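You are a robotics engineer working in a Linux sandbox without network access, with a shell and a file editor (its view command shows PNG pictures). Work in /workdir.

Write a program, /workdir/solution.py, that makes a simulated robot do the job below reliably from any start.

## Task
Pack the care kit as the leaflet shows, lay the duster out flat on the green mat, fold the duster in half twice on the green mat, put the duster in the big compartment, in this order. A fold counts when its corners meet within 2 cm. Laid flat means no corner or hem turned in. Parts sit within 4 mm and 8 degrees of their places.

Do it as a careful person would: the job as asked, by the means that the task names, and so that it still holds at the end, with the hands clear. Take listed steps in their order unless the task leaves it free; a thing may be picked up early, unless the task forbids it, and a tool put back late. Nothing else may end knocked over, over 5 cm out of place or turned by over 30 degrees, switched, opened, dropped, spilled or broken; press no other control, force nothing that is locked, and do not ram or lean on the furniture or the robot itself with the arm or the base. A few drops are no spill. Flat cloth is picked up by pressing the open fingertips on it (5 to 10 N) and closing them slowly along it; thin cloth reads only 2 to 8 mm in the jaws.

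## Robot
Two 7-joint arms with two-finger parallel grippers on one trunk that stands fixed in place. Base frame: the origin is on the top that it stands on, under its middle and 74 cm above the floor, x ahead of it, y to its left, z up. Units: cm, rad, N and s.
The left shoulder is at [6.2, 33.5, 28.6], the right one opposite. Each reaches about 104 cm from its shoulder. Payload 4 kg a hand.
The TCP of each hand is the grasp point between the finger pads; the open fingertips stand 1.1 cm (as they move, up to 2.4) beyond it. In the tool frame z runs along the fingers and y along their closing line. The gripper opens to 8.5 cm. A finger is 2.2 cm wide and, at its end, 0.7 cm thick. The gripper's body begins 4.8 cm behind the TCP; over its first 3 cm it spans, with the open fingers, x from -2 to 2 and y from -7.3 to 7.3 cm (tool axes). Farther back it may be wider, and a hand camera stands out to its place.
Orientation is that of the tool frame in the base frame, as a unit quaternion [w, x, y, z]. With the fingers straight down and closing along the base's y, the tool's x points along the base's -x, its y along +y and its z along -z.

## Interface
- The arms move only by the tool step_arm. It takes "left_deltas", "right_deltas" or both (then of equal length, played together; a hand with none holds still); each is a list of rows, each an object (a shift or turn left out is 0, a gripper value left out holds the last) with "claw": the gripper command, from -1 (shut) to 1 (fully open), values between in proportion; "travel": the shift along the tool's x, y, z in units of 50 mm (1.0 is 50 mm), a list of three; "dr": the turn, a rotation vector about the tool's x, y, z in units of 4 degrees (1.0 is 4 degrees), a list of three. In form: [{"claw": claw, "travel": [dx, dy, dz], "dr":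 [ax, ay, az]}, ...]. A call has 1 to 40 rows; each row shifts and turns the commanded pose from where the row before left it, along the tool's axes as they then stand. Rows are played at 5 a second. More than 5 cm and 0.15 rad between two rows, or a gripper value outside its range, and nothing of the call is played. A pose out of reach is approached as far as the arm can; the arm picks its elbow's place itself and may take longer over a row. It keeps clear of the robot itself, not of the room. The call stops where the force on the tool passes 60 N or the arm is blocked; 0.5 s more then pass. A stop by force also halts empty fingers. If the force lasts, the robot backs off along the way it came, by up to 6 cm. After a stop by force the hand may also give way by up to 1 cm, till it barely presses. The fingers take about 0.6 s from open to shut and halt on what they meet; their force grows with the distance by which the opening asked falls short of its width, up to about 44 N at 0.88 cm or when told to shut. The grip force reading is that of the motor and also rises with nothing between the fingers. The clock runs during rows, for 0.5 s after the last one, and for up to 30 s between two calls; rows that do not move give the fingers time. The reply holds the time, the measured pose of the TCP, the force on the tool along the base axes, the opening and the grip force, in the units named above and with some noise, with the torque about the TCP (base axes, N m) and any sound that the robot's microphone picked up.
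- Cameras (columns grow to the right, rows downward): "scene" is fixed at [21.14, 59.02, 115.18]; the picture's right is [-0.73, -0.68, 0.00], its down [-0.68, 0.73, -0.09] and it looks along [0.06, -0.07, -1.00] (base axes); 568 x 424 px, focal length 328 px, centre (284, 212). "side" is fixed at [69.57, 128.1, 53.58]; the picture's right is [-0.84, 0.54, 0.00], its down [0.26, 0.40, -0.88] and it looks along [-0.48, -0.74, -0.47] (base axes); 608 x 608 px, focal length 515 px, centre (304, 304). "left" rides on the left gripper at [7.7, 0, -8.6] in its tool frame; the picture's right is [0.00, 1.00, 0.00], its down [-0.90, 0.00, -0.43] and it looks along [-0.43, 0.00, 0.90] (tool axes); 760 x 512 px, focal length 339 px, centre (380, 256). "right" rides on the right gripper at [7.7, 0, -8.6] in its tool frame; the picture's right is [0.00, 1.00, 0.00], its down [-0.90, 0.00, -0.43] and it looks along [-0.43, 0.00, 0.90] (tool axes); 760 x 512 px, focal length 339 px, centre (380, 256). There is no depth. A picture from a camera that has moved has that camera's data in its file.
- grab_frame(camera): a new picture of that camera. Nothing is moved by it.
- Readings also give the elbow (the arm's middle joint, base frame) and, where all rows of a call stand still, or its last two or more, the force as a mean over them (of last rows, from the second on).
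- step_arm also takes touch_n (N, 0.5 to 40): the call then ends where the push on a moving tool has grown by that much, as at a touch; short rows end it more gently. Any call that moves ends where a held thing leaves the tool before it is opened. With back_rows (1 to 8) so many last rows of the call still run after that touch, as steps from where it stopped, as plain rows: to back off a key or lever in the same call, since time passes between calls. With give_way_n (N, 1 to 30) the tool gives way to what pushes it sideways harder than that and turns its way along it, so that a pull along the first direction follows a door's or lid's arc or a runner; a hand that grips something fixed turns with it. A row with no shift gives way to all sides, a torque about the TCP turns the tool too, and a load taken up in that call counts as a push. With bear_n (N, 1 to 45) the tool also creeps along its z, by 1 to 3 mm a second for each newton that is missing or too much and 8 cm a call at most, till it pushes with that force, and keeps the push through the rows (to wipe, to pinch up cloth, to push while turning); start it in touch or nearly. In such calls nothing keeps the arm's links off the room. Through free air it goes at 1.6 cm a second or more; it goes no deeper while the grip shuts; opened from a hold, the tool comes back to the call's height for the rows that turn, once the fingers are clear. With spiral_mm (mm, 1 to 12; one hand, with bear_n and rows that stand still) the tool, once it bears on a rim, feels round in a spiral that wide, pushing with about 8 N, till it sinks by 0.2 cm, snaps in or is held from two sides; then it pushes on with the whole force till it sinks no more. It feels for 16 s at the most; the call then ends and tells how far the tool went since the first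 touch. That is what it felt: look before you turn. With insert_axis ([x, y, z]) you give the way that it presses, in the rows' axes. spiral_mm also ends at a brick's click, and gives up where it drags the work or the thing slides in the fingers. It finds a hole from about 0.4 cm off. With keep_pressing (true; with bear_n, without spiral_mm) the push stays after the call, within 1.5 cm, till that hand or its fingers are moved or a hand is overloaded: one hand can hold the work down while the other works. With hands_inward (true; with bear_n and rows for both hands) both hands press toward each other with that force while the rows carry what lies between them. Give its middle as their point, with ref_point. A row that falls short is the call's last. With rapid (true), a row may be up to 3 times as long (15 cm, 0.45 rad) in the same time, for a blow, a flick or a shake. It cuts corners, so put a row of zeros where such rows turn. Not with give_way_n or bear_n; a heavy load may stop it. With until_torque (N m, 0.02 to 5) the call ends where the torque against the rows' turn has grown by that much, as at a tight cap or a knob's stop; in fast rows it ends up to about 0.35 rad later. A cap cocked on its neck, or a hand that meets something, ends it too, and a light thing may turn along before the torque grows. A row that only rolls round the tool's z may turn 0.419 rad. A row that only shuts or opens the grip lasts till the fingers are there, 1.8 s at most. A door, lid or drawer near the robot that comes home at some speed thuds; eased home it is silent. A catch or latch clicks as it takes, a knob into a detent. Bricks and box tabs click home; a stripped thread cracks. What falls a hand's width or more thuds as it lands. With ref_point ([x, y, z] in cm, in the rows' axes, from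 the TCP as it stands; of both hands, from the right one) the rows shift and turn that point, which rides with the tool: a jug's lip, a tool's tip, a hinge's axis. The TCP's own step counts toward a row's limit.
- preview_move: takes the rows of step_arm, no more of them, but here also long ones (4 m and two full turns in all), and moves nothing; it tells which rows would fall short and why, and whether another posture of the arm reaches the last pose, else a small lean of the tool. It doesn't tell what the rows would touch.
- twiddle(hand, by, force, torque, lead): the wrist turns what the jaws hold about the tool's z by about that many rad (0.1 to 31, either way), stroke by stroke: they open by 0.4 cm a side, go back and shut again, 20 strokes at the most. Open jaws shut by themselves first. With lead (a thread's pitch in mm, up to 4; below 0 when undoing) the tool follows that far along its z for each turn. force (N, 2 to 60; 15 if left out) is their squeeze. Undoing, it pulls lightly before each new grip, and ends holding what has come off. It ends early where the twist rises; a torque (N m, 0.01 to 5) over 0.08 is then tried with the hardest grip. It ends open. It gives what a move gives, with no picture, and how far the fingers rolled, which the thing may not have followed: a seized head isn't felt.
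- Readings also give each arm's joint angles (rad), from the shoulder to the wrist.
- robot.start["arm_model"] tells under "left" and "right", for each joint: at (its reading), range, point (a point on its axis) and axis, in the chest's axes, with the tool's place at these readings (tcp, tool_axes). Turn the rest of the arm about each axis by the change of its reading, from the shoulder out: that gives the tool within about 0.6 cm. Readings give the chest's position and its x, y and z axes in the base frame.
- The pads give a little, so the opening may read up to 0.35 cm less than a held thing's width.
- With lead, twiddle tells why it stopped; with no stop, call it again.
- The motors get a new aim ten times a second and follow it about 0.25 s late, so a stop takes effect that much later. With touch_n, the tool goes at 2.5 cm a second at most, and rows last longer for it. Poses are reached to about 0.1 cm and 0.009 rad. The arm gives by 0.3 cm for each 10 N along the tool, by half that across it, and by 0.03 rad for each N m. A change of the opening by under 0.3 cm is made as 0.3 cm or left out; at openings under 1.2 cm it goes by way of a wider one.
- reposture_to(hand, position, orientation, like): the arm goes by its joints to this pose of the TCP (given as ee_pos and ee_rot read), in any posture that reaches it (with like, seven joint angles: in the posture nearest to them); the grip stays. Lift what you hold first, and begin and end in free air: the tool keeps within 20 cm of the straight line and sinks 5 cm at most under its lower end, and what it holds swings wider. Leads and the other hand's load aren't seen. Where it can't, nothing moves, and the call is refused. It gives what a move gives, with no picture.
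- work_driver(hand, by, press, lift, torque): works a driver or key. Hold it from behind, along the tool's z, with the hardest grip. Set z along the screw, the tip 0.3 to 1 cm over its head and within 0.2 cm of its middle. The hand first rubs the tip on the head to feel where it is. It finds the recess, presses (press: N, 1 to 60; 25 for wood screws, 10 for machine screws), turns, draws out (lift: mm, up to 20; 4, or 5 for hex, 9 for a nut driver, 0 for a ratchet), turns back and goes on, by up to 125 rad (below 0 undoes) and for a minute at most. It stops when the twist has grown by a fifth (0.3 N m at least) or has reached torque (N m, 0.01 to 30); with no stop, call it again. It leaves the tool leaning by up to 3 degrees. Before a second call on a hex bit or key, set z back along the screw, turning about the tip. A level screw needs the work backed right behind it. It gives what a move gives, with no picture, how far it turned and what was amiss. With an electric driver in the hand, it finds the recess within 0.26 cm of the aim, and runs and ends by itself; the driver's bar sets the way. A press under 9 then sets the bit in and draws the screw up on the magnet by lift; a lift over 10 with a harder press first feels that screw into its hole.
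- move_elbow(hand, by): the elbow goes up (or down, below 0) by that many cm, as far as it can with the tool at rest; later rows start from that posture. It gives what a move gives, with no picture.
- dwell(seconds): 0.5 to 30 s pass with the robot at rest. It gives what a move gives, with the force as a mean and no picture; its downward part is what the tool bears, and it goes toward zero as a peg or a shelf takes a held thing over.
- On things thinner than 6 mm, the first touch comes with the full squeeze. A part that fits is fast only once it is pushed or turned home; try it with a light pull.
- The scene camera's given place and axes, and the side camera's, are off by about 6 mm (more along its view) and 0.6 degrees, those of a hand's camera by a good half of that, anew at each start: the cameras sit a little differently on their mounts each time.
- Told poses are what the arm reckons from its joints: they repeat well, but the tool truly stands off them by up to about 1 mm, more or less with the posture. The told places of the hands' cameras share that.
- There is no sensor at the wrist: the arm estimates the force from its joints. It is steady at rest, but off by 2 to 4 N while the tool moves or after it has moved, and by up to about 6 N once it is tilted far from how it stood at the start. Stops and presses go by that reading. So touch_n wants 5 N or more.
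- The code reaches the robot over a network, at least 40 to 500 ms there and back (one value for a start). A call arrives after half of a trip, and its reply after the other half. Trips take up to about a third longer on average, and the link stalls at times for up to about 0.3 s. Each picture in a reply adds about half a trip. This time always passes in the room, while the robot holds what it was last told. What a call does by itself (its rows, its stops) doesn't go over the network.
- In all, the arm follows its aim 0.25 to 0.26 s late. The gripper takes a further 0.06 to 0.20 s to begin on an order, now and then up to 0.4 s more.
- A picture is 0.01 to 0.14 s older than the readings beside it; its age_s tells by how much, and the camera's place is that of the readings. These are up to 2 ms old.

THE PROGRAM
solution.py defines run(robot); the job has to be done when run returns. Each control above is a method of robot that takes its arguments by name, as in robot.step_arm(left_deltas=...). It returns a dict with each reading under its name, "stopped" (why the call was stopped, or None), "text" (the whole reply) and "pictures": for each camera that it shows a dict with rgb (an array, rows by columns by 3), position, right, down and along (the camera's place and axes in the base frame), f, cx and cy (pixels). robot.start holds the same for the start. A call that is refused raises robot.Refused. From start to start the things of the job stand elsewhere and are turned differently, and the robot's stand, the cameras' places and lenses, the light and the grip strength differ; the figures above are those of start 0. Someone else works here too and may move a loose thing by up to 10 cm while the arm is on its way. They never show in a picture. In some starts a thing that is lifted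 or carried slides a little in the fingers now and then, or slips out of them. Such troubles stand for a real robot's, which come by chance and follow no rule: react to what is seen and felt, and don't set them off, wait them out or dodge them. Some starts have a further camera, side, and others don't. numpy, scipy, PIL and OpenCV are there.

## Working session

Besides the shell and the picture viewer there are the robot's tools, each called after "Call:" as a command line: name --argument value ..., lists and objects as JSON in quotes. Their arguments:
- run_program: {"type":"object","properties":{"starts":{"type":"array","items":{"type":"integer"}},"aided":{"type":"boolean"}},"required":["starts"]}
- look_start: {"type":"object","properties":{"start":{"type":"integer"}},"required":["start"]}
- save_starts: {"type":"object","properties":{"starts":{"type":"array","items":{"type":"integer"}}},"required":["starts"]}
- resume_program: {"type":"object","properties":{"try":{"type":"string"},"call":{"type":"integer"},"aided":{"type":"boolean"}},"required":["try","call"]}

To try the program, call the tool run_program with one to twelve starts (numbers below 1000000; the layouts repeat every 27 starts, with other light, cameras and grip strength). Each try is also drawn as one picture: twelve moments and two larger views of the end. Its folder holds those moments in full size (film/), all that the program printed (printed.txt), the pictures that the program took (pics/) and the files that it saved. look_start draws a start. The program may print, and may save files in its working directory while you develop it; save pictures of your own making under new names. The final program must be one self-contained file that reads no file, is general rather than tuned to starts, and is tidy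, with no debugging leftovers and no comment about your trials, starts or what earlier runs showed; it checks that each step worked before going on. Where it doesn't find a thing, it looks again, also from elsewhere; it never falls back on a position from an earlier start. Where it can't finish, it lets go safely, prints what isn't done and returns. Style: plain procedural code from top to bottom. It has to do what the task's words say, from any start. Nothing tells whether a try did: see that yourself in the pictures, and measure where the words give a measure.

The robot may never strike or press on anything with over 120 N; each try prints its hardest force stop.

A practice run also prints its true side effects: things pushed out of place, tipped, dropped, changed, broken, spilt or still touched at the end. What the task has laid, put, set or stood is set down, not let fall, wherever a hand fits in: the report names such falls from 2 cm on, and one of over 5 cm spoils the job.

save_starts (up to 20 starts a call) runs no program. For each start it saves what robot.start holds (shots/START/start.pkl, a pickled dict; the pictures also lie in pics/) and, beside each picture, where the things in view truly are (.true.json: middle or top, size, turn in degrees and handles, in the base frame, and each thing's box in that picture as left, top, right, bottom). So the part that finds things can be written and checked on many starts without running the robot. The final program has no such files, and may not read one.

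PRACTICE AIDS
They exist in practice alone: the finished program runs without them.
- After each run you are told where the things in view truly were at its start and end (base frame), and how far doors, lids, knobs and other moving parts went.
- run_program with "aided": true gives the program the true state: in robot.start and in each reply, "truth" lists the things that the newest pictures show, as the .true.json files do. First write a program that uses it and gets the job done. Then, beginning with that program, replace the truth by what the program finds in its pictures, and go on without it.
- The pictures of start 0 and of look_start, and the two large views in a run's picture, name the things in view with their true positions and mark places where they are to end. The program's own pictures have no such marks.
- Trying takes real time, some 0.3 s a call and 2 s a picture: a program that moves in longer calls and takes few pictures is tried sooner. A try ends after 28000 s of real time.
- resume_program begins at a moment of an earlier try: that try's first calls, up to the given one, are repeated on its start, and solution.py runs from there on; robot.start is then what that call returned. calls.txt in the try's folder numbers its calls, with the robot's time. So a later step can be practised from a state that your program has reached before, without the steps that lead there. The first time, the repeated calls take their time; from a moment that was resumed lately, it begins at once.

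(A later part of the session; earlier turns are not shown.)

```bash
cd /workdir && cat src/kit.py src/see.py
```

```text
# ---------------------------------------------------------------- the case and the parts
# A place is a 4 x 4 matrix. The case's x runs from the tray to the big compartment; a part's origin is the middle of its foot.
# A size is (length, width) for a rectangle and (diameter,) for a circle. A solid is (colour, middle, size, foot z, top z).
# A hold is the point between the fingertips, the hand's yaw on the part, the part's width there and the least height of the tips
# in the case. A part fits its pocket in so many ways, with this turn; a round one has none. Its rests are how it can lie.
CASE_SIZE, RIM_Z, TRAY_Z, FLOOR_Z, DIVIDER_X = np.array([33.0, 20.0]), 2.6, 1.8, 0.6, -3.25
COMPARTMENT = np.array([6.5, 0.0])
RESTS = {"upright": (0, 0, 0), "toppled": (0, np.pi / 2, 0), "on its side": (np.pi / 2, 0, 0), "flipped": (np.pi, 0, 0)}
ROUND = dict(turn=0, ways=0, rests=("upright", "toppled"))
PARTS = {
    "fret eraser": dict(pocket=(-6.95, -2.05), hole=(4.55, 2.55), height=2.8, turn=0, ways=2, rests=("upright", "toppled", "on its side"),
                        holds=[((0, 0, 1.4), 0, 2.4, 2.0), ((0, 0, 1.65), np.pi / 2, 4.4, 2.7)],
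                        solids=[("green", (0, 0), (4.32, 2.32), 0.06, 2.74)]),
    "string winder": dict(pocket=(-6.55, 5.35), hole=(4.95, 6.95), height=2.2, turn=-np.pi / 2, ways=1, patch=(1.3, -0.85),
                          rests=("upright", "on its side", "flipped"),
                          holds=[((1.89, -1.4, 1.0), 0, 1.9, 2.0), ((1.57, -1.4, 1.0), np.pi / 2, 3.6, 2.0)],
                          entry=[(0.3, 1.7, -0.12), (0.3, 0.75, -0.12), (-0.1, 0.72, -0.12), (-0.05, 0.3, -0.06)],
                          solids=[("blue", (1.89, -1.4), (2.86, 1.79), 0.18, 2.1), ("blue", (0.17, 0.03), (0.72, 4.24), 0.27, 2.1),
                                  ("black", (-1.79, 1.53), (2.89, 1.44), 0.31, 1.99)]),
    "steel slide": dict(ROUND, pocket=(-6.95, -7.05), hole=(2.55,), height=5.5, holds=[((0, 0, 3.0), 0, 2.4, 2.7)],
                        solids=[("bore", (0, 0), (1.88,), 5.5, 5.5), (None, (0, 0), (2.4,), 0, 5.5)], lying=[("steel", (0, 0), (2.0,), 0, 5.5)]),
    "pick tin": dict(ROUND, pocket=(-12.95, 6.45), hole=(4.75,), height=3.0, holds=[((0, 0, 1.7), 0, 4.65, 2.7)],
                     rests=("upright", "toppled", "flipped"), solids=[("red", (0, 0), (4.6,), 2.15, 2.97), (None, (0, 0), (4.5,), 0, 2.15)]),
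    "cleaner bottle": dict(ROUND, pocket=(-12.95, -7.15), hole=(3.35,), height=8.5, holds=[((0, 0, 3.7), 0, 3.2, 2.7)],
                           solids=[("blue", (0, 0), (1.86,), 7.05, 8.45), ("blue", (0, 0), (3.2,), 1.6, 5.4),
                                   (None, (0, 0), (3.1,), 5.6, 6.2), (None, (0, 0), (3.1,), 0, 1.6)]),
    "lemon oil bottle": dict(ROUND, pocket=(-12.95, -2.75), hole=(2.75,), height=7.5, holds=[((0, 0, 2.9), 0, 2.6, 2.7)],
                             solids=[("lemon", (0, 0), (2.56,), 0.08, 5.2), (None, (0, 0), (2.1,), 5.3, 5.9), ("black", (0, 0), (1.8,), 6.0, 7.45)]),
    "string wax stick": dict(ROUND, pocket=(-12.95, 1.35), hole=(2.15,), height=6.4, holds=[((0, 0, 3.5), 0, 2.0, 2.7)],
                             solids=[("purple", (0, 0), (1.93,), 0.08, 6.34)]),
}


def border(middle, size, z, count=24):
    """Points around a circle or a rectangle at the height z, counter-clockwise."""
    around = heading(np.pi / 4 + np.arange(count) * 2 * np.pi / count).T
    if len(size) == 2:
        around /= np.abs(around).max(1, keepdims=True)
    return np.c_[middle + around * size / 2, np.full(count, z)]


def corners_of(solid, sunk=0):
    _, middle, size, foot, top = solid
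    return np.vstack([border(middle, size, z, 24 if len(size) == 1 else 4) for z in (max(foot, sunk), top)])


def outward(along):
    """Normals of an outline that runs clockwise on the screen."""
    return along[:, ::-1] * [1, -1] / (np.linalg.norm(along, axis=1, keepdims=True) + 1e-9)


def fit_case(views, case, calibrate=False):
    """Fits the pockets' rims: the case's place, the left camera's error and the share that was matched."""
    rims = [border(part["pocket"], part["hole"], TRAY_Z, 32) for part in PARTS.values()]
    points = np.vstack([(r + np.roll(r, 1, 0)) / 2 for r in rims])
    along = np.vstack([np.roll(r, 1, 0) - r for r in rims])

    def pixels(numbers, view, points):
        return project(mounted(view, numbers[3:]) if calibrate else view, carried(flat_place(numbers, 0, numbers[2]), points))

    def outlines(numbers):
        return [(v, points, outward(pixels(numbers, v, points + along / 10) - pixels(numbers, v, points)), None) for v in views]

    start = np.r_[case[:2, 3], bearing(case[:, 0]), [0] * 6 * calibrate]
    spread = np.r_[1, 1, 0.02, [0.4, 0.4, 0.4, 0.007, 0.007, 0.007] * calibrate]
    numbers, share = edge_fit(outlines, pixels, start, spread, (14, 7, 4, 2) if calibrate else (8, 3, 2))
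    return flat_place(numbers, 0, numbers[2]), numbers[3:], share


def search_case(view):
    """The rough place of the case, from the pattern of the tray's pockets, or None."""
    cell, corner = 0.3, view["at"][:2] - 45
    cork = np.nan_to_num(from_above(view, view["img"][..., 0] - view["img"][..., 2], corner, (90, 90), TRAY_Z, cell))
    middle = np.mean([p["pocket"] for p in PARTS.values()], axis=0)
    best = (0.45, None)
    for yaw in np.radians(np.arange(0, 360, 4)):
        pattern, used = np.ones((81, 81), np.float32), np.zeros((81, 81), np.float32)
        shapes = [(used, 1, (-9.6, 0), (12.4, 18.6))] + [(pattern, 0, p["pocket"], p["hole"]) for p in PARTS.values()]
        for canvas, value, at, size in shapes:
            ring = carried(flat_place((0, 0), 0, yaw), border(at - middle, size, 0))
            cv2.fillPoly(canvas, [np.int32(ring[:, 1::-1] / cell + 40.5)], value)
        pattern = (pattern - pattern[used > 0].mean()) * used
        match = cv2.matchTemplate(cork, pattern / np.sum(pattern ** 2), cv2.TM_CCORR) / 0.2
        if match.max() > best[0]:
            spot = corner + cell * (np.array(np.unravel_index(match.argmax(), match.shape)) + 40)
            best = match.max(), flat_place(spot, 0, yaw) @ flat_place(-middle, 0, 0)
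    S["match"] = best[0]  # DEV
    return best[1]


def pocket_place(name):
    return S["case"] @ flat_place(PARTS[name]["pocket"], FLOOR_Z, PARTS[name]["turn"])


def ground_at(point):
    """The height of what lies under the point: the tray, the big compartment's floor or the table."""
    x, y, _ = carried(np.linalg.inv(S["case"]), point)
    return 0 if np.any(np.abs([x, y]) > CASE_SIZE / 2) else TRAY_Z if x < DIVIDER_X else FLOOR_Z


def upright(place):
    return place[2, 2] > 0.85


def solids_of(name, standing):
    """The part's solids; the slide, a mirror, looks different when it lies."""
    return PARTS[name]["solids"] if standing else PARTS[name].get("lying", PARTS[name]["solids"])


def lowest(name, place):
    return min(carried(place, corners_of(solid))[:, 2].min() for solid in PARTS[name]["solids"])


def silhouettes(name, place, views):
    """For each view and coloured solid of the part: points of its free outline, their normals in the picture and its colour."""
    solids, out = solids_of(name, upright(place)), []
    sunk = TRAY_Z - place[2, 3] if "case" in S and np.linalg.norm((place - pocket_place(name))[:3, 3]) < 0.8 else 0
    corners = [corners_of(solid, sunk) for solid in solids]
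    for view in views:
        flat = [project(view, carried(place, c)).astype(np.float32) for c in corners]
        hulls = [cv2.convexHull(uv, returnPoints=False).ravel() for uv in flat]
        for i, (colour, _, _, _, top) in enumerate(solids):
            if colour is None:
                continue
            hull = np.r_[hulls[i], hulls[i][0]]
            sides = np.diff(flat[i][hull], axis=0)
            run = np.r_[0, np.cumsum(np.linalg.norm(sides, axis=1) + 1e-6)]
            at = (np.arange(32) + 0.5) * run[-1] / 32
            points = np.column_stack([np.interp(at, run, c) for c in corners[i][hull].T])
            normal = outward(sides[np.searchsorted(run, at) - 1])
            outside = project(view, carried(place, points)) + 1.5 * normal
            free = np.ones(32, bool)
            for k, solid in enumerate(solids):
                if k != i and (solid[4] > top or solid[0] == colour and solid[4] == top or not upright(place)):
                    ring = flat[k][hulls[k]]
                    free &= np.any(np.sum((outside[:, None] - ring) * outward(np.roll(ring, -1, 0) - ring), axis=2) > 0, axis=1)
            if free.any():
                out.append((view, points[free], normal[free], colour))
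    return out


def fit_part(name, place, views, spread, reach=10):
    """Fits the part's outline, shifting and turning it along the base's axes by about the spread: its place and the matched share."""
    def moved(numbers):
        change = place_of(numbers)
        change[:3, 3] += place[:3, 3] - change[:3, :3] @ place[:3, 3]
        return change @ place

    numbers, share = edge_fit(lambda n: silhouettes(name, moved(n), views), lambda n, view, points: project(view, carried(moved(n), points)),
                              np.zeros(6), np.maximum(spread, 1e-4), (reach, 4, 2))
    return moved(numbers), share


def likeness(name, place, views, slack=0.2):
    """How well the part's colours fill its outlines at this place and stop there, from -1 to 1."""
    marks = [[]]
    for view, points, normal, colour in silhouettes(name, place, views):
        uv = project(view, carried(place, points))
        margin = max(3.2, slack * view["f"] / np.linalg.norm(place[:3, 3] - view["at"]))
        if colour == "bore":
            inner, ring, outer = [sample(view["img"], uv + k * margin * normal)[:, 2] for k in (-1, 0.5, 1.5)]
            marks.append(np.clip(3 - 4 * inner / (np.fmax(ring, outer) + 1e-3), 0, 1) * np.clip(ring * 5, 0, 1))
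        else:
            marks.append(sample(mask_of(view, colour), uv - margin * normal) - sample(mask_of(view, colour), uv + margin * normal))
    marks = np.concatenate(marks)
    return np.nansum(marks) / (np.isfinite(marks).sum() + 8)


def patches_of(solid, view):
    """The middles of the patches in the view that have the solid's colour and about its size."""
    colour, _, size, foot, top = solid
    _, _, boxes, centres = cv2.connectedComponentsWithStats(np.uint8(mask_of(view, colour) > 0))
    spots = on_plane(view, centres[1:], (foot + top) / 2) - view["at"]
    seen = boxes[1:, 4] * (spots @ view["R"][:, 2] / view["f"]) ** 2 / (size[0] * size[-1])
    return centres[1:][(seen > 0.3) & (seen < 8) & (np.linalg.norm(spots, axis=1) < 70)]


def crossings(patches):
    """The points over the table at which the lines of sight to patches in different views meet."""
    heights, points = np.arange(0.5, 9.5, 0.25)[:, None], []
    for (one, uv), (another, other_uv) in itertools.combinations(patches, 2):
        if one is not another:
            rays = on_plane(one, uv, heights), on_plane(another, other_uv, heights)
            gaps = np.linalg.norm(rays[0] - rays[1], axis=1)
            point = np.mean(rays, axis=0)[gaps.argmin()]
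            if gaps.min() < 1.2 and all(np.linalg.norm(point - known) > 0.6 for known in points):
                points.append(point)
    return points


def middle_of(name, place):
    return carried(place, (0, 0, PARTS[name]["height"] / 2))


def doubt(name, place, rest):
    """How much better than usual a part has to match here: off the table, behind the case by the leaflet, or where it was missed."""
    middle = middle_of(name, place)
    missed = sum(np.linalg.norm(middle - spot) < 1.7 for spot in S["missed"])
    dark_spot = solids_of(name, upright(place))[0][0] == "bore"
    return {None: 0, "upright": 0.05}.get(rest, 0.08) + 0.15 * (dark_spot + missed + int(middle[0] < S["case"][0, 3] - 24))


def search_part(name, views, fallen):
    """The part's place, or None. It is taken to stand on the table unless it may have fallen, and near where it was if that is known."""
    part, best = PARTS[name], (0.4, None)
    taken = [middle_of(n, place) for n, place in S["parts"].items() if n != name]
    for rest in (None,) + (part["rests"] if fallen else ()):
        solid = solids_of(name, rest in (None, "upright"))[0]
        level = (solid[3] + solid[4]) / 2
        patches = [(view, uv) for view in views for uv in patches_of(solid, view)]
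        points = crossings(patches) if rest else [on_plane(view, uv, level) for view, uv in patches]
        points = [point for point in points if name not in S["parts"] or np.linalg.norm((point - S["parts"][name][:3, 3])[:2]) < 13]
        yaws = np.arange(0, 2 * np.pi, np.pi / 12) if part["ways"] or rest == "toppled" else [0]
        lie = place_of([0, 0, 0, *RESTS[rest or "upright"]]) @ flat_place(np.negative(part.get("patch", (0, 0))), -level, 0)
        seeds = [flat_place(point, point[2], yaw) @ lie for point in points for yaw in yaws]
        seeds = [s for s in seeds if lowest(name, s) < 4 and all(np.linalg.norm(middle_of(name, s) - spot) > 1.7 for spot in taken)]
        spread = [1, 1, 1, 0.2, 0.2, 0.3] if rest else [1, 1, 0, 0, 0, 0.3 * bool(part["ways"])]
        for seed in sorted(seeds, key=lambda seed: -likeness(name, seed, views, 0.4))[:5]:
            place = fit_part(name, seed, views, spread, 14)[0]
            mark = likeness(name, place, views) - doubt(name, place, rest)
            log("cand", name, rest, mark, off_truth(name, place)) if fallen else None  # DEV
            if mark > best[0] and -0.8 < lowest(name, place) < ground_at(middle_of(name, place)) + 2.2:
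                best = mark, place
    S["share"] = best[0]  # DEV
    return best[1]
# ---------------------------------------------------------------- pictures
# A colour is a range of hue in degrees, one of saturation and one of brightness, with the bare table as white.
COLOURS = {"blue": (200, 245, 0.38, 1, 0.08, 9), "purple": (252, 310, 0.28, 1, 0.1, 9), "red": (-20, 12, 0.5, 1, 0.15, 9),
           "green": (98, 130, 0.33, 1, 0.2, 9), "lemon": (41, 98, 0.4, 1, 0.1, 9), "black": (170, 460, 0, 0.45, 0, 0.33),
           "bore": (0, 360, 0, 0.4, 0, 0.6), "steel": (170, 460, 0, 0.33, 0, 0.72), "mat": (115, 170, 0.25, 1, 0.08, 0.75),
           "table": (0, 360, 0, 0.25, 0.45, 9), "brown": (12, 52, 0.33, 1, 0.12, 9), "orange": (18, 48, 0.67, 1, 0.4, 9),
           "tan": (12, 52, 0.27, 1, 0.6, 9), "bright": (12, 52, 0.27, 1, 0.75, 9)}


def picture(hand="left"):
    shot = S["robot"].grab_frame(camera=hand)["pictures"][hand]
    keep(shot, hand)  # DEV
    S["last view"] = prepared(shot, hand, tool_place(measured(hand)), opening(hand))  # DEV
    return prepared(shot, hand, tool_place(measured(hand)), opening(hand))


def prepared(shot, camera, tool, gap):
    """A view: the picture with the bare table as white and the fingers blanked out, and its camera's place and axes."""
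    rgb = shot["rgb"].astype(np.float32)
    if camera not in S["white"]:
        px = rgb[::4, ::4].reshape(-1, 3) + 1
        pale = px[(px[:, 2] > 0.6 * px[:, 0]) & (px[:, 1] < 1.1 * px[:, 0]) & (px[:, 2] < 1.05 * px[:, 0])]
        S["white"][camera] = np.median(pale[pale.sum(1) > 0.7 * np.percentile(pale.sum(1), 95)], axis=0)
    img = rgb / S["white"][camera]
    told = np.array(shot["position"], float), np.column_stack([shot["right"], shot["down"], shot["along"]])
    view = dict(img=img, hsv=cv2.cvtColor(cv2.GaussianBlur(img, (0, 0), 0.7), cv2.COLOR_RGB2HSV), masks={}, told=told,
                f=shot["f"], centre=np.array([shot["cx"], shot["cy"]]) - 0.5)
    view = mounted(view, S["mount"].get(camera, np.zeros(6)))
    half, tip = gap / 2, fingertips(gap)
    finger = [(1.2, half, tip - 0.1), (1.2, half + 0.9, tip - 0.1), (1.2, half + 1.9, tip - 1.6), (1.2, half + 1.9, tip - 4), (1.2, half, tip - 4.3)]
    knuckle = [(1.5, half + 0.2, tip - 4.1), (1.5, half + 3.3, tip - 4.7), (1.5, half / 2 + 5.5, -5.6), (1.5, half / 2 + 0.3, -6)]
    for spots, side in itertools.product((finger, knuckle), (-1, 1)):
        uv = project(view, carried(tool, [(x * face, y * side, z) for x, y, z in spots for face in (-1, 1)]))
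        cv2.fillConvexPoly(img, cv2.convexHull(np.int32(uv)), (np.nan,) * 3)
    return view


def mounted(view, error):
    """The view with its camera shifted and turned on its mount by the six numbers of error."""
    at, R = view["told"]
    return dict(view, at=at + R @ error[:3], R=R @ rot(error[3:]))


def mask_of(view, colour):
    if colour not in view["masks"]:
        low, high, pale, rich, dark, bright = COLOURS[colour]
        hue, saturation, value = np.moveaxis(view["hsv"], -1, 0)
        inside = ((hue - low) % 360 <= high - low) & (saturation >= pale) & (saturation <= rich) & (value >= dark) & (value < bright)
        view["masks"][colour] = inside + 0 * view["img"][..., 0]
    return view["masks"][colour]


def project(view, points):
    d = (np.asarray(points, float) - view["at"]) @ view["R"]
    return view["centre"] + view["f"] * d[..., :2] / np.maximum(d[..., 2:], 1e-3)


def on_plane(view, uv, z):
    d = (np.asarray(uv, float) - view["centre"]) / view["f"]
    ray = np.concatenate([d, np.ones_like(d[..., :1])], -1) @ view["R"].T
    return view["at"] + ray * ((z - view["at"][2]) / ray[..., 2:])


def sample(img, uv):
    """Bilinear values at the pixel places; nan outside of the picture."""
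    uv = np.asarray(uv, np.float32)
    flat = uv.reshape(-1, uv.shape[-2], 2)
    out = cv2.remap(img, flat[..., 0], flat[..., 1], cv2.INTER_LINEAR, borderValue=(np.nan,) * 3)
    return out.reshape(uv.shape[:-1] + img.shape[2:])


def from_above(view, img, corner, size, z, cell):
    """An image of the view as a map of the plane at height z: rows run along x, columns along y."""
    x, y = np.meshgrid(*[corner[k] + cell * np.arange(int(size[k] / cell)) for k in (0, 1)], indexing="ij")
    return sample(img, project(view, np.dstack([x, y, np.full_like(x, z)])))


def edges_near(view, uv, normal, reach, colour=None):
    """The best edge within reach along each outward normal: where the colour ends or, with none, where a pocket's rim is."""
    steps = np.arange(-reach - 2, reach + 2.1, 0.5)
    line = uv[:, None] + steps[:, None] * normal[:, None]
    img = sample(view["img"], line)
    rise = img[:, 6:-2] - img[:, 2:-6]
    if colour is None:
        strength = rise[..., 0] - 2 * np.maximum(0, img[:, 8:, 2] - 0.75 * img[:, 8:, 0])
    elif colour == "bore":
        strength = rise[..., 2] * (img[:, :-8, 2] < 0.6)
    else:
        mask = sample(mask_of(view, colour), line)
        strength = np.linalg.norm(rise, axis=2) * mask[:, :-8] * (1 - mask[:, 8:])
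    strength = np.nan_to_num(strength)
    k = 1 + np.argmax(strength[:, 1:-1], axis=1)
    before, peak, after = [strength[np.arange(len(uv)), k + d] for d in (-1, 0, 1)]
    shift = steps[k + 4] + 0.25 * np.clip((after - before) / np.maximum(2 * peak - before - after, 1e-6), -1, 1)
    return uv + shift[:, None] * normal, peak > 0.08


def edge_fit(outlines, pixels, start, spread, reaches):
    """Varies the numbers, about as far as their spread allows, until a model's outlines lie on the pictures' edges.

    outlines(numbers) lists (view, model points, their outward normals in the picture, colour), and
    pixels(numbers, view, points) projects such points. Returns the numbers and the share of the outlines that was matched.
    """
    numbers = start = np.array(start, float)
    for reach in reaches:
        found, total = [], 0
        for view, points, normal, colour in outlines(numbers):
            uv = pixels(numbers, view, points)
            edge, good = edges_near(view, uv, normal, reach, colour)
            found.append((view, points[good], normal[good], edge[good]))
            total += np.sum(np.isfinite(sample(view["img"], uv)[:, 0]))

        def misfit(scaled):
            return np.concatenate([np.sum((pixels(start + scaled * spread, v, p) - e) * n, axis=1) for v, p, n, e in found] + [scaled])

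        fit = optimize.least_squares(misfit, (numbers - start) / spread, loss="soft_l1", f_scale=0.5, max_nfev=8)
        numbers = start + fit.x * spread
    return numbers, np.sum(np.abs(fit.fun[:-len(start)]) < 1.2) / max(total, 20)
```

```bash
cd /workdir && wc -l src/*.py && cat src/head.py src/motion.py
```

```text
  616 src/cloth.py
   17 src/head.py
   48 src/kin.py
  225 src/kit.py
   34 src/main.py
  272 src/motion.py
   35 src/move0.py
  308 src/pack.py
  118 src/see.py
 1673 total
import collections
import contextlib
import functools
import itertools

import cv2
import numpy as np
from scipy import ndimage, optimize
from scipy.spatial import distance
from scipy.spatial.transform import Rotation

HANDS = ("left", "right")
S = {}


class Unfinished(Exception):
    """A step that could not be done."""

# ---------------------------------------------------------------- poses and moves
# A pose is [x, y, z, yaw, lean_x, lean_y]: the fingers point down, tipped toward the lean by its length in rad.
# At yaw 0 the hand camera looks toward +x and the fingers close along y.

UPPER_ARM, FOREARM, WRIST, TIP = 42.1, 31.4, 31.0, 2.35
HAND_SPOTS = np.array([[0, 0, -WRIST], [0, 0, -23], [0, 0, -16], [0, 0, -9], [0, 4, -6], [0, -4, -6], [7.7, 0, -8.6], [0, 0, 0]])
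OFF_COLUMN = np.array([17, 15, 13.5, 10.5, 9.3, 9.3, 10.5, 7.5])
RADII = np.array([6.5, 6, 5.5, 4.8, 3, 3, 4, 2] + [6.5] * 6)


def rot(v):
    return Rotation.from_rotvec(np.asarray(v, float)).as_matrix()


def rotvec(R):
    return Rotation.from_matrix(R).as_rotvec()


def unit(v):
    v = np.asarray(v, float)
    return v / (np.linalg.norm(v) + 1e-12)


def heading(angle):
    return np.array([np.cos(angle), np.sin(angle)])


def bearing(v):
    return np.arctan2(v[1], v[0])


def wrap(angle, period=2 * np.pi):
    return (angle + period / 2) % period - period / 2


def pose(xy, z, yaw, lean=(0, 0)):
    return np.array([xy[0], xy[1], z, yaw, lean[0], lean[1]], float)


def raised(p, dz):
    return p + [0, 0, dz, 0, 0, 0]


def shifted(p, xy):
    return p + [xy[0], xy[1], 0, 0, 0, 0]


def axes(p):
    return rot([p[5], -p[4], 0]) @ rot([0, 0, p[3]]) @ np.diag([-1.0, 1.0, -1.0])


def place_of(numbers):
    """The place for a shift and a rotation vector, six numbers in all."""
    place = np.eye(4)
    place[:3, :3], place[:3, 3] = rot(numbers[3:]), numbers[:3]
    return place


def flat_place(xy, z, yaw):
    return place_of([xy[0], xy[1], z, 0, 0, yaw])


def carried(place, points):
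    return np.asarray(points, float) @ place[:3, :3].T + place[:3, 3]


def fingertips(gap):
    """How far the fingertips stand beyond the TCP at this opening."""
    return np.sqrt(5.7 ** 2 - (gap / 2 - 0.6) ** 2) - 3.3


def tips_of(p):
    return p[:3] + TIP * axes(p)[:, 2]


def tool_place(p):
    place = np.eye(4)
    place[:3, :3], place[:3, 3] = axes(p), p[:3]
    return place


def pose_of(xyz, R, yaw_near):
    lean = unit(R[:2, 2]) * np.arctan2(np.linalg.norm(R[:2, 2]), -R[2, 2])
    yaw = bearing(-(rot([-lean[1], lean[0], 0]) @ R)[:, 0])
    return pose(xyz, xyz[2], yaw_near + wrap(yaw - yaw_near), lean)


def measured(hand):
    """The pose that the arm reports, with the yaw unwound to match its last joint."""
    reply = S["reply"]
    xyz = np.array(reply[hand + "_ee_pos"])
    R = Rotation.from_quat(np.roll(reply[hand + "_ee_rot"], -1)).as_matrix()
    joint = reply[hand + "_joint angles"][6] * (-1 if hand == "left" else 1)
    return pose_of(xyz, R, bearing(xyz - WRIST * R[:, 2] - S["shoulder"][hand]) - np.pi + joint)


def opening(hand):
    return S["reply"][hand + "_opening"]


def force(hand):
    return np.array(S["reply"][hand + "_contact_force"])


def rows_along(poses, gaps=None):
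    """step_arm rows that lead through the poses, one row for each after the first."""
    rows = []
    for i in range(1, len(poses)):
        R = axes(poses[i - 1])
        row = {"travel": (R.T @ (poses[i][:3] - poses[i - 1][:3]) / 5).tolist(),
               "dr": (rotvec(R.T @ axes(poses[i])) / np.radians(4)).tolist()}
        if gaps is not None:
            row["claw"] = float(np.clip(gaps[i - 1] / 4.25 - 1, -1, 1))
        rows.append(row)
    return rows


def move(paths, step=4.0, gap=None, **options):
    """Plays straight legs through each hand's waypoints, the hands in step. Tells whether no stop came."""
    paths = {h: np.vstack([S["aim"][h], p]) for h, p in paths.items()}
    dense = {h: [p[0]] for h, p in paths.items()}
    for leg in range(1, len(next(iter(paths.values())))):
        count = max(1, int(np.ceil(row_count(np.array([p[leg] - p[leg - 1] for p in paths.values()]), step).max() - 1e-6)))
        while max(np.linalg.norm(rotvec(axes(a).T @ axes(b))) for p in paths.values()
                  for a, b in itertools.pairwise(np.linspace(p[leg - 1], p[leg], count + 1))) > 0.148:
            count += 1
        for h, p in paths.items():
            dense[h] += list(np.linspace(p[leg - 1], p[leg], count + 1)[1:])
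    total = len(next(iter(dense.values()))) - 1
    gaps = None if gap is None else np.interp(np.linspace(0, 1, total), np.linspace(0, 1, np.size(gap)), np.ravel(gap))
    rows = {h: rows_along(d, gaps) for h, d in dense.items()}
    for first in range(0, total, 40):
        S["reply"] = S["robot"].step_arm(**{h + "_deltas": r[first:first + 40] for h, r in rows.items()}, **options)
        short = False
        for h in paths:
            S["aim"][h] = dense[h][min(first + 40, total)]
            off = measured(h) - S["aim"][h]
            short |= np.linalg.norm(off[:3]) > 1.2 or np.abs(off[3:]).max() > 0.08
        log("move", {h: (S["aim"][h], measured(h) - S["aim"][h], force(h), opening(h), S["reply"][h + "_joint angles"], S["reply"][h + "_elbow"]) for h in paths}, S["reply"]["stopped"])  # DEV
        trace({h: (dense[h][first:first + 41], S["reply"][h + "_joint angles"]) for h in paths})  # DEV
        if S["reply"]["stopped"] or short:
            log("SHORT", {h: (S["aim"][h], measured(h), S["reply"][h + "_joint angles"]) for h in paths}, S["reply"]["stopped"], remarks())  # DEV
            for h in paths:
                S["aim"][h] = measured(h)
            return False
    return True


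def grip(hands, gap):
    for _ in range(2):
        S["reply"] = S["robot"].step_arm(**{h + "_deltas": [{"claw": float(np.clip(gap / 4.25 - 1, -1, 1))}] for h in hands})
        if not S["reply"]["stopped"]:
            return
        log("GRIP STOP", S["reply"]["stopped"], remarks())  # DEV
        S["aim"].update({h: measured(h) for h in hands})


def other(hand):
    return HANDS[hand == "left"]


def placed(poses, spots):
    """Where the spots of the tool lie at each of the poses."""
    zero = np.zeros(len(poses))
    R = (Rotation.from_rotvec(np.c_[poses[:, 5], -poses[:, 4], zero]) * Rotation.from_rotvec(np.c_[zero, zero, poses[:, 3]])).as_matrix()
    return poses[:, None, :3] + (np.asarray(spots) * [-1, 1, -1]) @ R.transpose(0, 2, 1)


def skeleton(hand, poses):
    """Points along the arm at each pose, with the elbow up: the wrist comes first and the elbow last."""
    spots, top = placed(poses, HAND_SPOTS), S["shoulder"][hand]
    wrist = spots[:, 0]
    reach = np.linalg.norm(wrist - top, axis=1, keepdims=True)
    out = (wrist - top) / reach
    up = ([0, 0, 1] - out * out[:, 2:]) / np.sqrt(1.0001 - out[:, 2:] ** 2)
    along = np.clip((UPPER_ARM ** 2 - FOREARM ** 2 + reach ** 2) / (2 * reach), 0, UPPER_ARM)
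    elbow = top + along * out + np.sqrt(UPPER_ARM ** 2 - along ** 2) * up
    links = [end + (elbow - end) * share for end, share in ((top, 0.25), (top, 0.5), (top, 0.75), (wrist, 0.33), (wrist, 0.67), (top, 1))]
    return np.concatenate([spots, np.stack(links, 1)], 1)


def strain(hand, poses, beside):
    """For each pose, by how many cm it misses being easy: in reach, off the joints' ends, the left column and the other arm."""
    arm, top = skeleton(hand, poses), S["shoulder"][hand]
    wrist = arm[:, 0] - top
    reach = np.linalg.norm(wrist, axis=1)
    forward = np.sum((arm[:, -1] - top)[:, :2] * heading(bearing(wrist.T)).T, axis=1)
    turn = np.abs(poses[:, 3] - bearing(wrist.T) + np.pi)
    spots = arm[:, :len(HAND_SPOTS)]
    bend = np.sum((arm[:, -1] - spots[:, 0]) * (spots[:, -1] - spots[:, 0]), axis=1) / FOREARM
    column = (OFF_COLUMN - np.linalg.norm(spots[..., :2] - S["shoulder"]["left"][:2], axis=2)) * (spots[..., 2] < 42)
    apart = distance.cdist(arm.reshape(-1, 3), skeleton(other(hand), beside[None])[0]).reshape(len(poses), len(RADII), -1)
    overlap = (RADII + RADII[:, None] - apart).max((1, 2))
    return np.maximum(0, [27 - reach, reach - 71.5, 6 - forward, 30 * (turn - 2.75), bend - 11, column.max(1), overlap]).sum(0)


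def eased(hand, p, beside):
    """The pose, leaned about the fingertips as little as is needed to make it easy."""
    if strain(hand, p[None], beside)[0] == 0:
        return p
    best = p
    for size in (1.1, 0.25, 0.06):
        poses = np.tile(best, (121, 1))
        poses[:, 4:] += np.mgrid[-1:1:11j, -1:1:11j].reshape(2, -1).T * size
        poses[:, :3] += tips_of(p) - placed(poses, [(0, 0, TIP)])[:, 0]
        best = poses[np.argmin(strain(hand, poses, beside) + 4 * np.sum((poses[:, 4:] - p[4:]) ** 2, axis=1))]
    return best


def both_eased(poses):
    """The poses of one hand or of both, eased with the other hand where it will be."""
    now = dict(S["aim"], **poses)
    for hand in sorted(poses, reverse=True) * len(poses):
        now[hand] = eased(hand, poses[hand], now[other(hand)])
    return {hand: now[hand] for hand in poses}


def glide(paths, step=4.0, **options):
    """Like move, but the hands lean on the way wherever they have to."""
    out = {h: [S["aim"][h]] for h in paths}
    full = {h: [S["aim"][h]] + list(p) for h, p in paths.items()}
    for leg in range(1, len(next(iter(full.values())))):
        spans = np.array([p[leg] - p[leg - 1] for p in full.values()])
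        shares = np.linspace(0, 1, 1 + int(np.ceil(row_count(spans, 2.5).max() / 2 + 1e-6)))[1:]
        marks = [both_eased({h: p[leg - 1] + t * (p[leg] - p[leg - 1]) for h, p in full.items()}) for t in shares]
        marks = {h: np.array([out[h][-1]] + [m[h] for m in marks]) for h in paths}
        cost = np.r_[0, np.cumsum(np.max([row_count(np.diff(m, axis=0), step) for m in marks.values()], axis=0) + 1e-9)]
        at = np.linspace(0, cost[-1], int(np.ceil(cost[-1])) + 1)[1:]
        for h, m in marks.items():
            out[h] += list(np.column_stack([np.interp(at, cost, m[:, k]) for k in range(6)]))
    return move({h: p[1:] for h, p in out.items()}, step=4.9, **options)


def row_count(spans, step):
    return np.maximum(np.linalg.norm(spans[:, :3], axis=1) / step, np.linalg.norm(spans[:, 3:], axis=1) / 0.135)


def joint_signs(hand):
    return np.array([1, 1, -1, 1, -1, 1, -1]) * np.where(np.arange(7) % 2, 1, 1 if hand == "right" else -1)


def chain(angles):
    """The turn made by joints that roll and bend in turn."""
    return functools.reduce(np.matmul, [rot((0, q, 0) if k % 2 else (0, 0, q)) for k, q in enumerate(angles)])


def raise_elbows():
    """Brings an elbow that has swung aside back over its arm. The hand has to be in free air."""
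    for hand in HANDS:
        now, joints = measured(hand), S["reply"][hand + "_joint angles"]
        wrist, elbow = skeleton(hand, now[None])[0, [0, -1]] - S["shoulder"][hand]
        if np.linalg.norm(elbow + S["shoulder"][hand] - S["reply"][hand + "_elbow"]) > 7 and now[2] > 9:
            out, signs = unit(wrist[:2]), joint_signs(hand)
            like = [bearing(out), np.arctan2(elbow[:2] @ out, elbow[2]), 0, np.arccos(unit(elbow) @ unit(wrist - elbow))]
            roll, bend, spin = Rotation.from_matrix(chain(like).T @ chain(signs * joints)).as_euler("ZYZ")
            if abs(roll) > np.pi / 2:
                roll, bend, spin = wrap(roll + np.pi), -bend, wrap(spin + np.pi)
            before = joints, S["reply"]["clock"], signs * (like + [roll, bend, spin])  # DEV
            with contextlib.suppress(S["robot"].Refused):
                S["reply"] = S["robot"].reposture_to(hand=hand, position=S["reply"][hand + "_ee_pos"], orientation=S["reply"][hand + "_ee_rot"],
                                                     like=(signs * (like + [roll, bend, spin])).tolist())
            S["aim"][hand] = measured(hand)
            log("elbow", hand, before, S["reply"][hand + "_joint angles"], elbow + S["shoulder"][hand] - S["reply"][hand + "_elbow"], remarks())  # DEV


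def begin(robot):
    S.update(robot=robot, reply=robot.start, mount={}, white={}, shoulder={})
    for hand in HANDS:
        joints = np.add(robot.start["arm_model"][hand]["point"], robot.start["chest position"])
        S["shoulder"][hand] = np.r_[joints[0, :2], joints[1, 2]]
    S["aim"] = {hand: measured(hand) for hand in HANDS}
```

```bash
cd /workdir && cat src/see.py src/main.py
```

```text
# ---------------------------------------------------------------- pictures
# A colour is a range of hue in degrees, one of saturation and one of brightness, with the bare table as white.
COLOURS = {"blue": (200, 245, 0.38, 1, 0.08, 9), "purple": (252, 310, 0.28, 1, 0.1, 9), "red": (-20, 12, 0.5, 1, 0.15, 9),
           "green": (98, 130, 0.33, 1, 0.2, 9), "lemon": (41, 98, 0.4, 1, 0.1, 9), "black": (170, 460, 0, 0.45, 0, 0.33),
           "bore": (0, 360, 0, 0.4, 0, 0.6), "steel": (170, 460, 0, 0.33, 0, 0.72), "mat": (115, 170, 0.25, 1, 0.08, 0.75),
           "table": (0, 360, 0, 0.25, 0.45, 9), "brown": (12, 52, 0.33, 1, 0.12, 9), "orange": (18, 48, 0.67, 1, 0.4, 9),
           "tan": (12, 52, 0.27, 1, 0.6, 9), "bright": (12, 52, 0.27, 1, 0.75, 9)}


def picture(hand="left"):
    shot = S["robot"].grab_frame(camera=hand)["pictures"][hand]
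    keep(shot, hand)  # DEV
    S["last view"] = prepared(shot, hand, tool_place(measured(hand)), opening(hand))  # DEV
    return prepared(shot, hand, tool_place(measured(hand)), opening(hand))


def prepared(shot, camera, tool, gap):
    """A view: the picture with the bare table as white and the fingers blanked out, and its camera's place and axes."""
    rgb = shot["rgb"].astype(np.float32)
    if camera not in S["white"]:
        px = rgb[::4, ::4].reshape(-1, 3) + 1
        pale = px[(px[:, 2] > 0.6 * px[:, 0]) & (px[:, 1] < 1.1 * px[:, 0]) & (px[:, 2] < 1.05 * px[:, 0])]
        S["white"][camera] = np.median(pale[pale.sum(1) > 0.7 * np.percentile(pale.sum(1), 95)], axis=0)
    img = rgb / S["white"][camera]
    told = np.array(shot["position"], float), np.column_stack([shot["right"], shot["down"], shot["along"]])
    view = dict(img=img, hsv=cv2.cvtColor(cv2.GaussianBlur(img, (0, 0), 0.7), cv2.COLOR_RGB2HSV), masks={}, told=told,
                f=shot["f"], centre=np.array([shot["cx"], shot["cy"]]) - 0.5)
    view = mounted(view, S["mount"].get(camera, np.zeros(6)))
    half, tip = gap / 2, fingertips(gap)
    finger = [(1.2, half, tip - 0.1), (1.2, half + 0.9, tip - 0.1), (1.2, half + 1.9, tip - 1.6), (1.2, half + 1.9, tip - 4), (1.2, half, tip - 4.3)]
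    knuckle = [(1.5, half + 0.2, tip - 4.1), (1.5, half + 3.3, tip - 4.7), (1.5, half / 2 + 5.5, -5.6), (1.5, half / 2 + 0.3, -6)]
    for spots, side in itertools.product((finger, knuckle), (-1, 1)):
        uv = project(view, carried(tool, [(x * face, y * side, z) for x, y, z in spots for face in (-1, 1)]))
        cv2.fillConvexPoly(img, cv2.convexHull(np.int32(uv)), (np.nan,) * 3)
    return view


def mounted(view, error):
    """The view with its camera shifted and turned on its mount by the six numbers of error."""
    at, R = view["told"]
    return dict(view, at=at + R @ error[:3], R=R @ rot(error[3:]))


def mask_of(view, colour):
    if colour not in view["masks"]:
        low, high, pale, rich, dark, bright = COLOURS[colour]
        hue, saturation, value = np.moveaxis(view["hsv"], -1, 0)
        inside = ((hue - low) % 360 <= high - low) & (saturation >= pale) & (saturation <= rich) & (value >= dark) & (value < bright)
        view["masks"][colour] = inside + 0 * view["img"][..., 0]
    return view["masks"][colour]


def project(view, points):
    d = (np.asarray(points, float) - view["at"]) @ view["R"]
    return view["centre"] + view["f"] * d[..., :2] / np.maximum(d[..., 2:], 1e-3)


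def on_plane(view, uv, z):
    d = (np.asarray(uv, float) - view["centre"]) / view["f"]
    ray = np.concatenate([d, np.ones_like(d[..., :1])], -1) @ view["R"].T
    return view["at"] + ray * ((z - view["at"][2]) / ray[..., 2:])


def sample(img, uv):
    """Bilinear values at the pixel places; nan outside of the picture."""
    uv = np.asarray(uv, np.float32)
    flat = uv.reshape(-1, uv.shape[-2], 2)
    out = cv2.remap(img, flat[..., 0], flat[..., 1], cv2.INTER_LINEAR, borderValue=(np.nan,) * 3)
    return out.reshape(uv.shape[:-1] + img.shape[2:])


def from_above(view, img, corner, size, z, cell):
    """An image of the view as a map of the plane at height z: rows run along x, columns along y."""
    x, y = np.meshgrid(*[corner[k] + cell * np.arange(int(size[k] / cell)) for k in (0, 1)], indexing="ij")
    return sample(img, project(view, np.dstack([x, y, np.full_like(x, z)])))


def edges_near(view, uv, normal, reach, colour=None):
    """The best edge within reach along each outward normal: where the colour ends or, with none, where a pocket's rim is."""
    steps = np.arange(-reach - 2, reach + 2.1, 0.5)
    line = uv[:, None] + steps[:, None] * normal[:, None]
    img = sample(view["img"], line)
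    rise = img[:, 6:-2] - img[:, 2:-6]
    if colour is None:
        strength = rise[..., 0] - 2 * np.maximum(0, img[:, 8:, 2] - 0.75 * img[:, 8:, 0])
    elif colour == "bore":
        strength = rise[..., 2] * (img[:, :-8, 2] < 0.6)
    else:
        mask = sample(mask_of(view, colour), line)
        strength = np.linalg.norm(rise, axis=2) * mask[:, :-8] * (1 - mask[:, 8:])
    strength = np.nan_to_num(strength)
    k = 1 + np.argmax(strength[:, 1:-1], axis=1)
    before, peak, after = [strength[np.arange(len(uv)), k + d] for d in (-1, 0, 1)]
    shift = steps[k + 4] + 0.25 * np.clip((after - before) / np.maximum(2 * peak - before - after, 1e-6), -1, 1)
    return uv + shift[:, None] * normal, peak > 0.08


def edge_fit(outlines, pixels, start, spread, reaches):
    """Varies the numbers, about as far as their spread allows, until a model's outlines lie on the pictures' edges.

    outlines(numbers) lists (view, model points, their outward normals in the picture, colour), and
    pixels(numbers, view, points) projects such points. Returns the numbers and the share of the outlines that was matched.
    """
    numbers = start = np.array(start, float)
    for reach in reaches:
        found, total = [], 0
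        for view, points, normal, colour in outlines(numbers):
            uv = pixels(numbers, view, points)
            edge, good = edges_near(view, uv, normal, reach, colour)
            found.append((view, points[good], normal[good], edge[good]))
            total += np.sum(np.isfinite(sample(view["img"], uv)[:, 0]))

        def misfit(scaled):
            return np.concatenate([np.sum((pixels(start + scaled * spread, v, p) - e) * n, axis=1) for v, p, n, e in found] + [scaled])

        fit = optimize.least_squares(misfit, (numbers - start) / spread, loss="soft_l1", f_scale=0.5, max_nfev=8)
        numbers = start + fit.x * spread
    return numbers, np.sum(np.abs(fit.fun[:-len(start)]) < 1.2) / max(total, 20)

# ---------------------------------------------------------------- the job

def give_up():
    """Sets down what the hands hold, over the mat where that is known, and lifts them clear."""
    for hand in HANDS:
        if 0.12 < opening(hand) < 5 and S["reply"][hand + "_gripper_force"] > 5:
            now = S["aim"][hand]
            spot = work_spot() if hand == "left" and "mat" in S else now[:2]
            fly(pose(spot, max(now[2], CLEAR_Z + 2.5), now[3]), hand)
            move({hand: [raised(S["aim"][hand], TIP + 0.5 - S["aim"][hand][2])]}, step=0.5, touch_n=6)
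        grip([hand], min(8.5, opening(hand) + 2))
        glide({hand: [raised(S["aim"][hand], max(0, 20 - S["aim"][hand][2]))]})


def run(robot):
    robot = Counted(robot)  # DEV
    begin(robot)
    S.update(parts={}, packed=[], missed=[])
    S["limit"] = LIMIT  # DEV
    undone = ["packing the kit", "laying out, folding and putting away the duster", "the last check of the kit"]
    try:
        park("right")
        note_parts(find_case())
        find_mat()
        for step in (pack_kit, duster_job, pack_kit):
            step()
            log("STEP DONE", step.__name__)  # DEV
            undone.pop(0)
        print("Done: the kit is packed, and the duster lies folded twice in the big compartment.")
    except (Unfinished, robot.Refused) as trouble:
        print(f"Stopped, as {trouble}. Not done: {'; '.join(undone)}.")
        with contextlib.suppress(robot.Refused):
            give_up()
```

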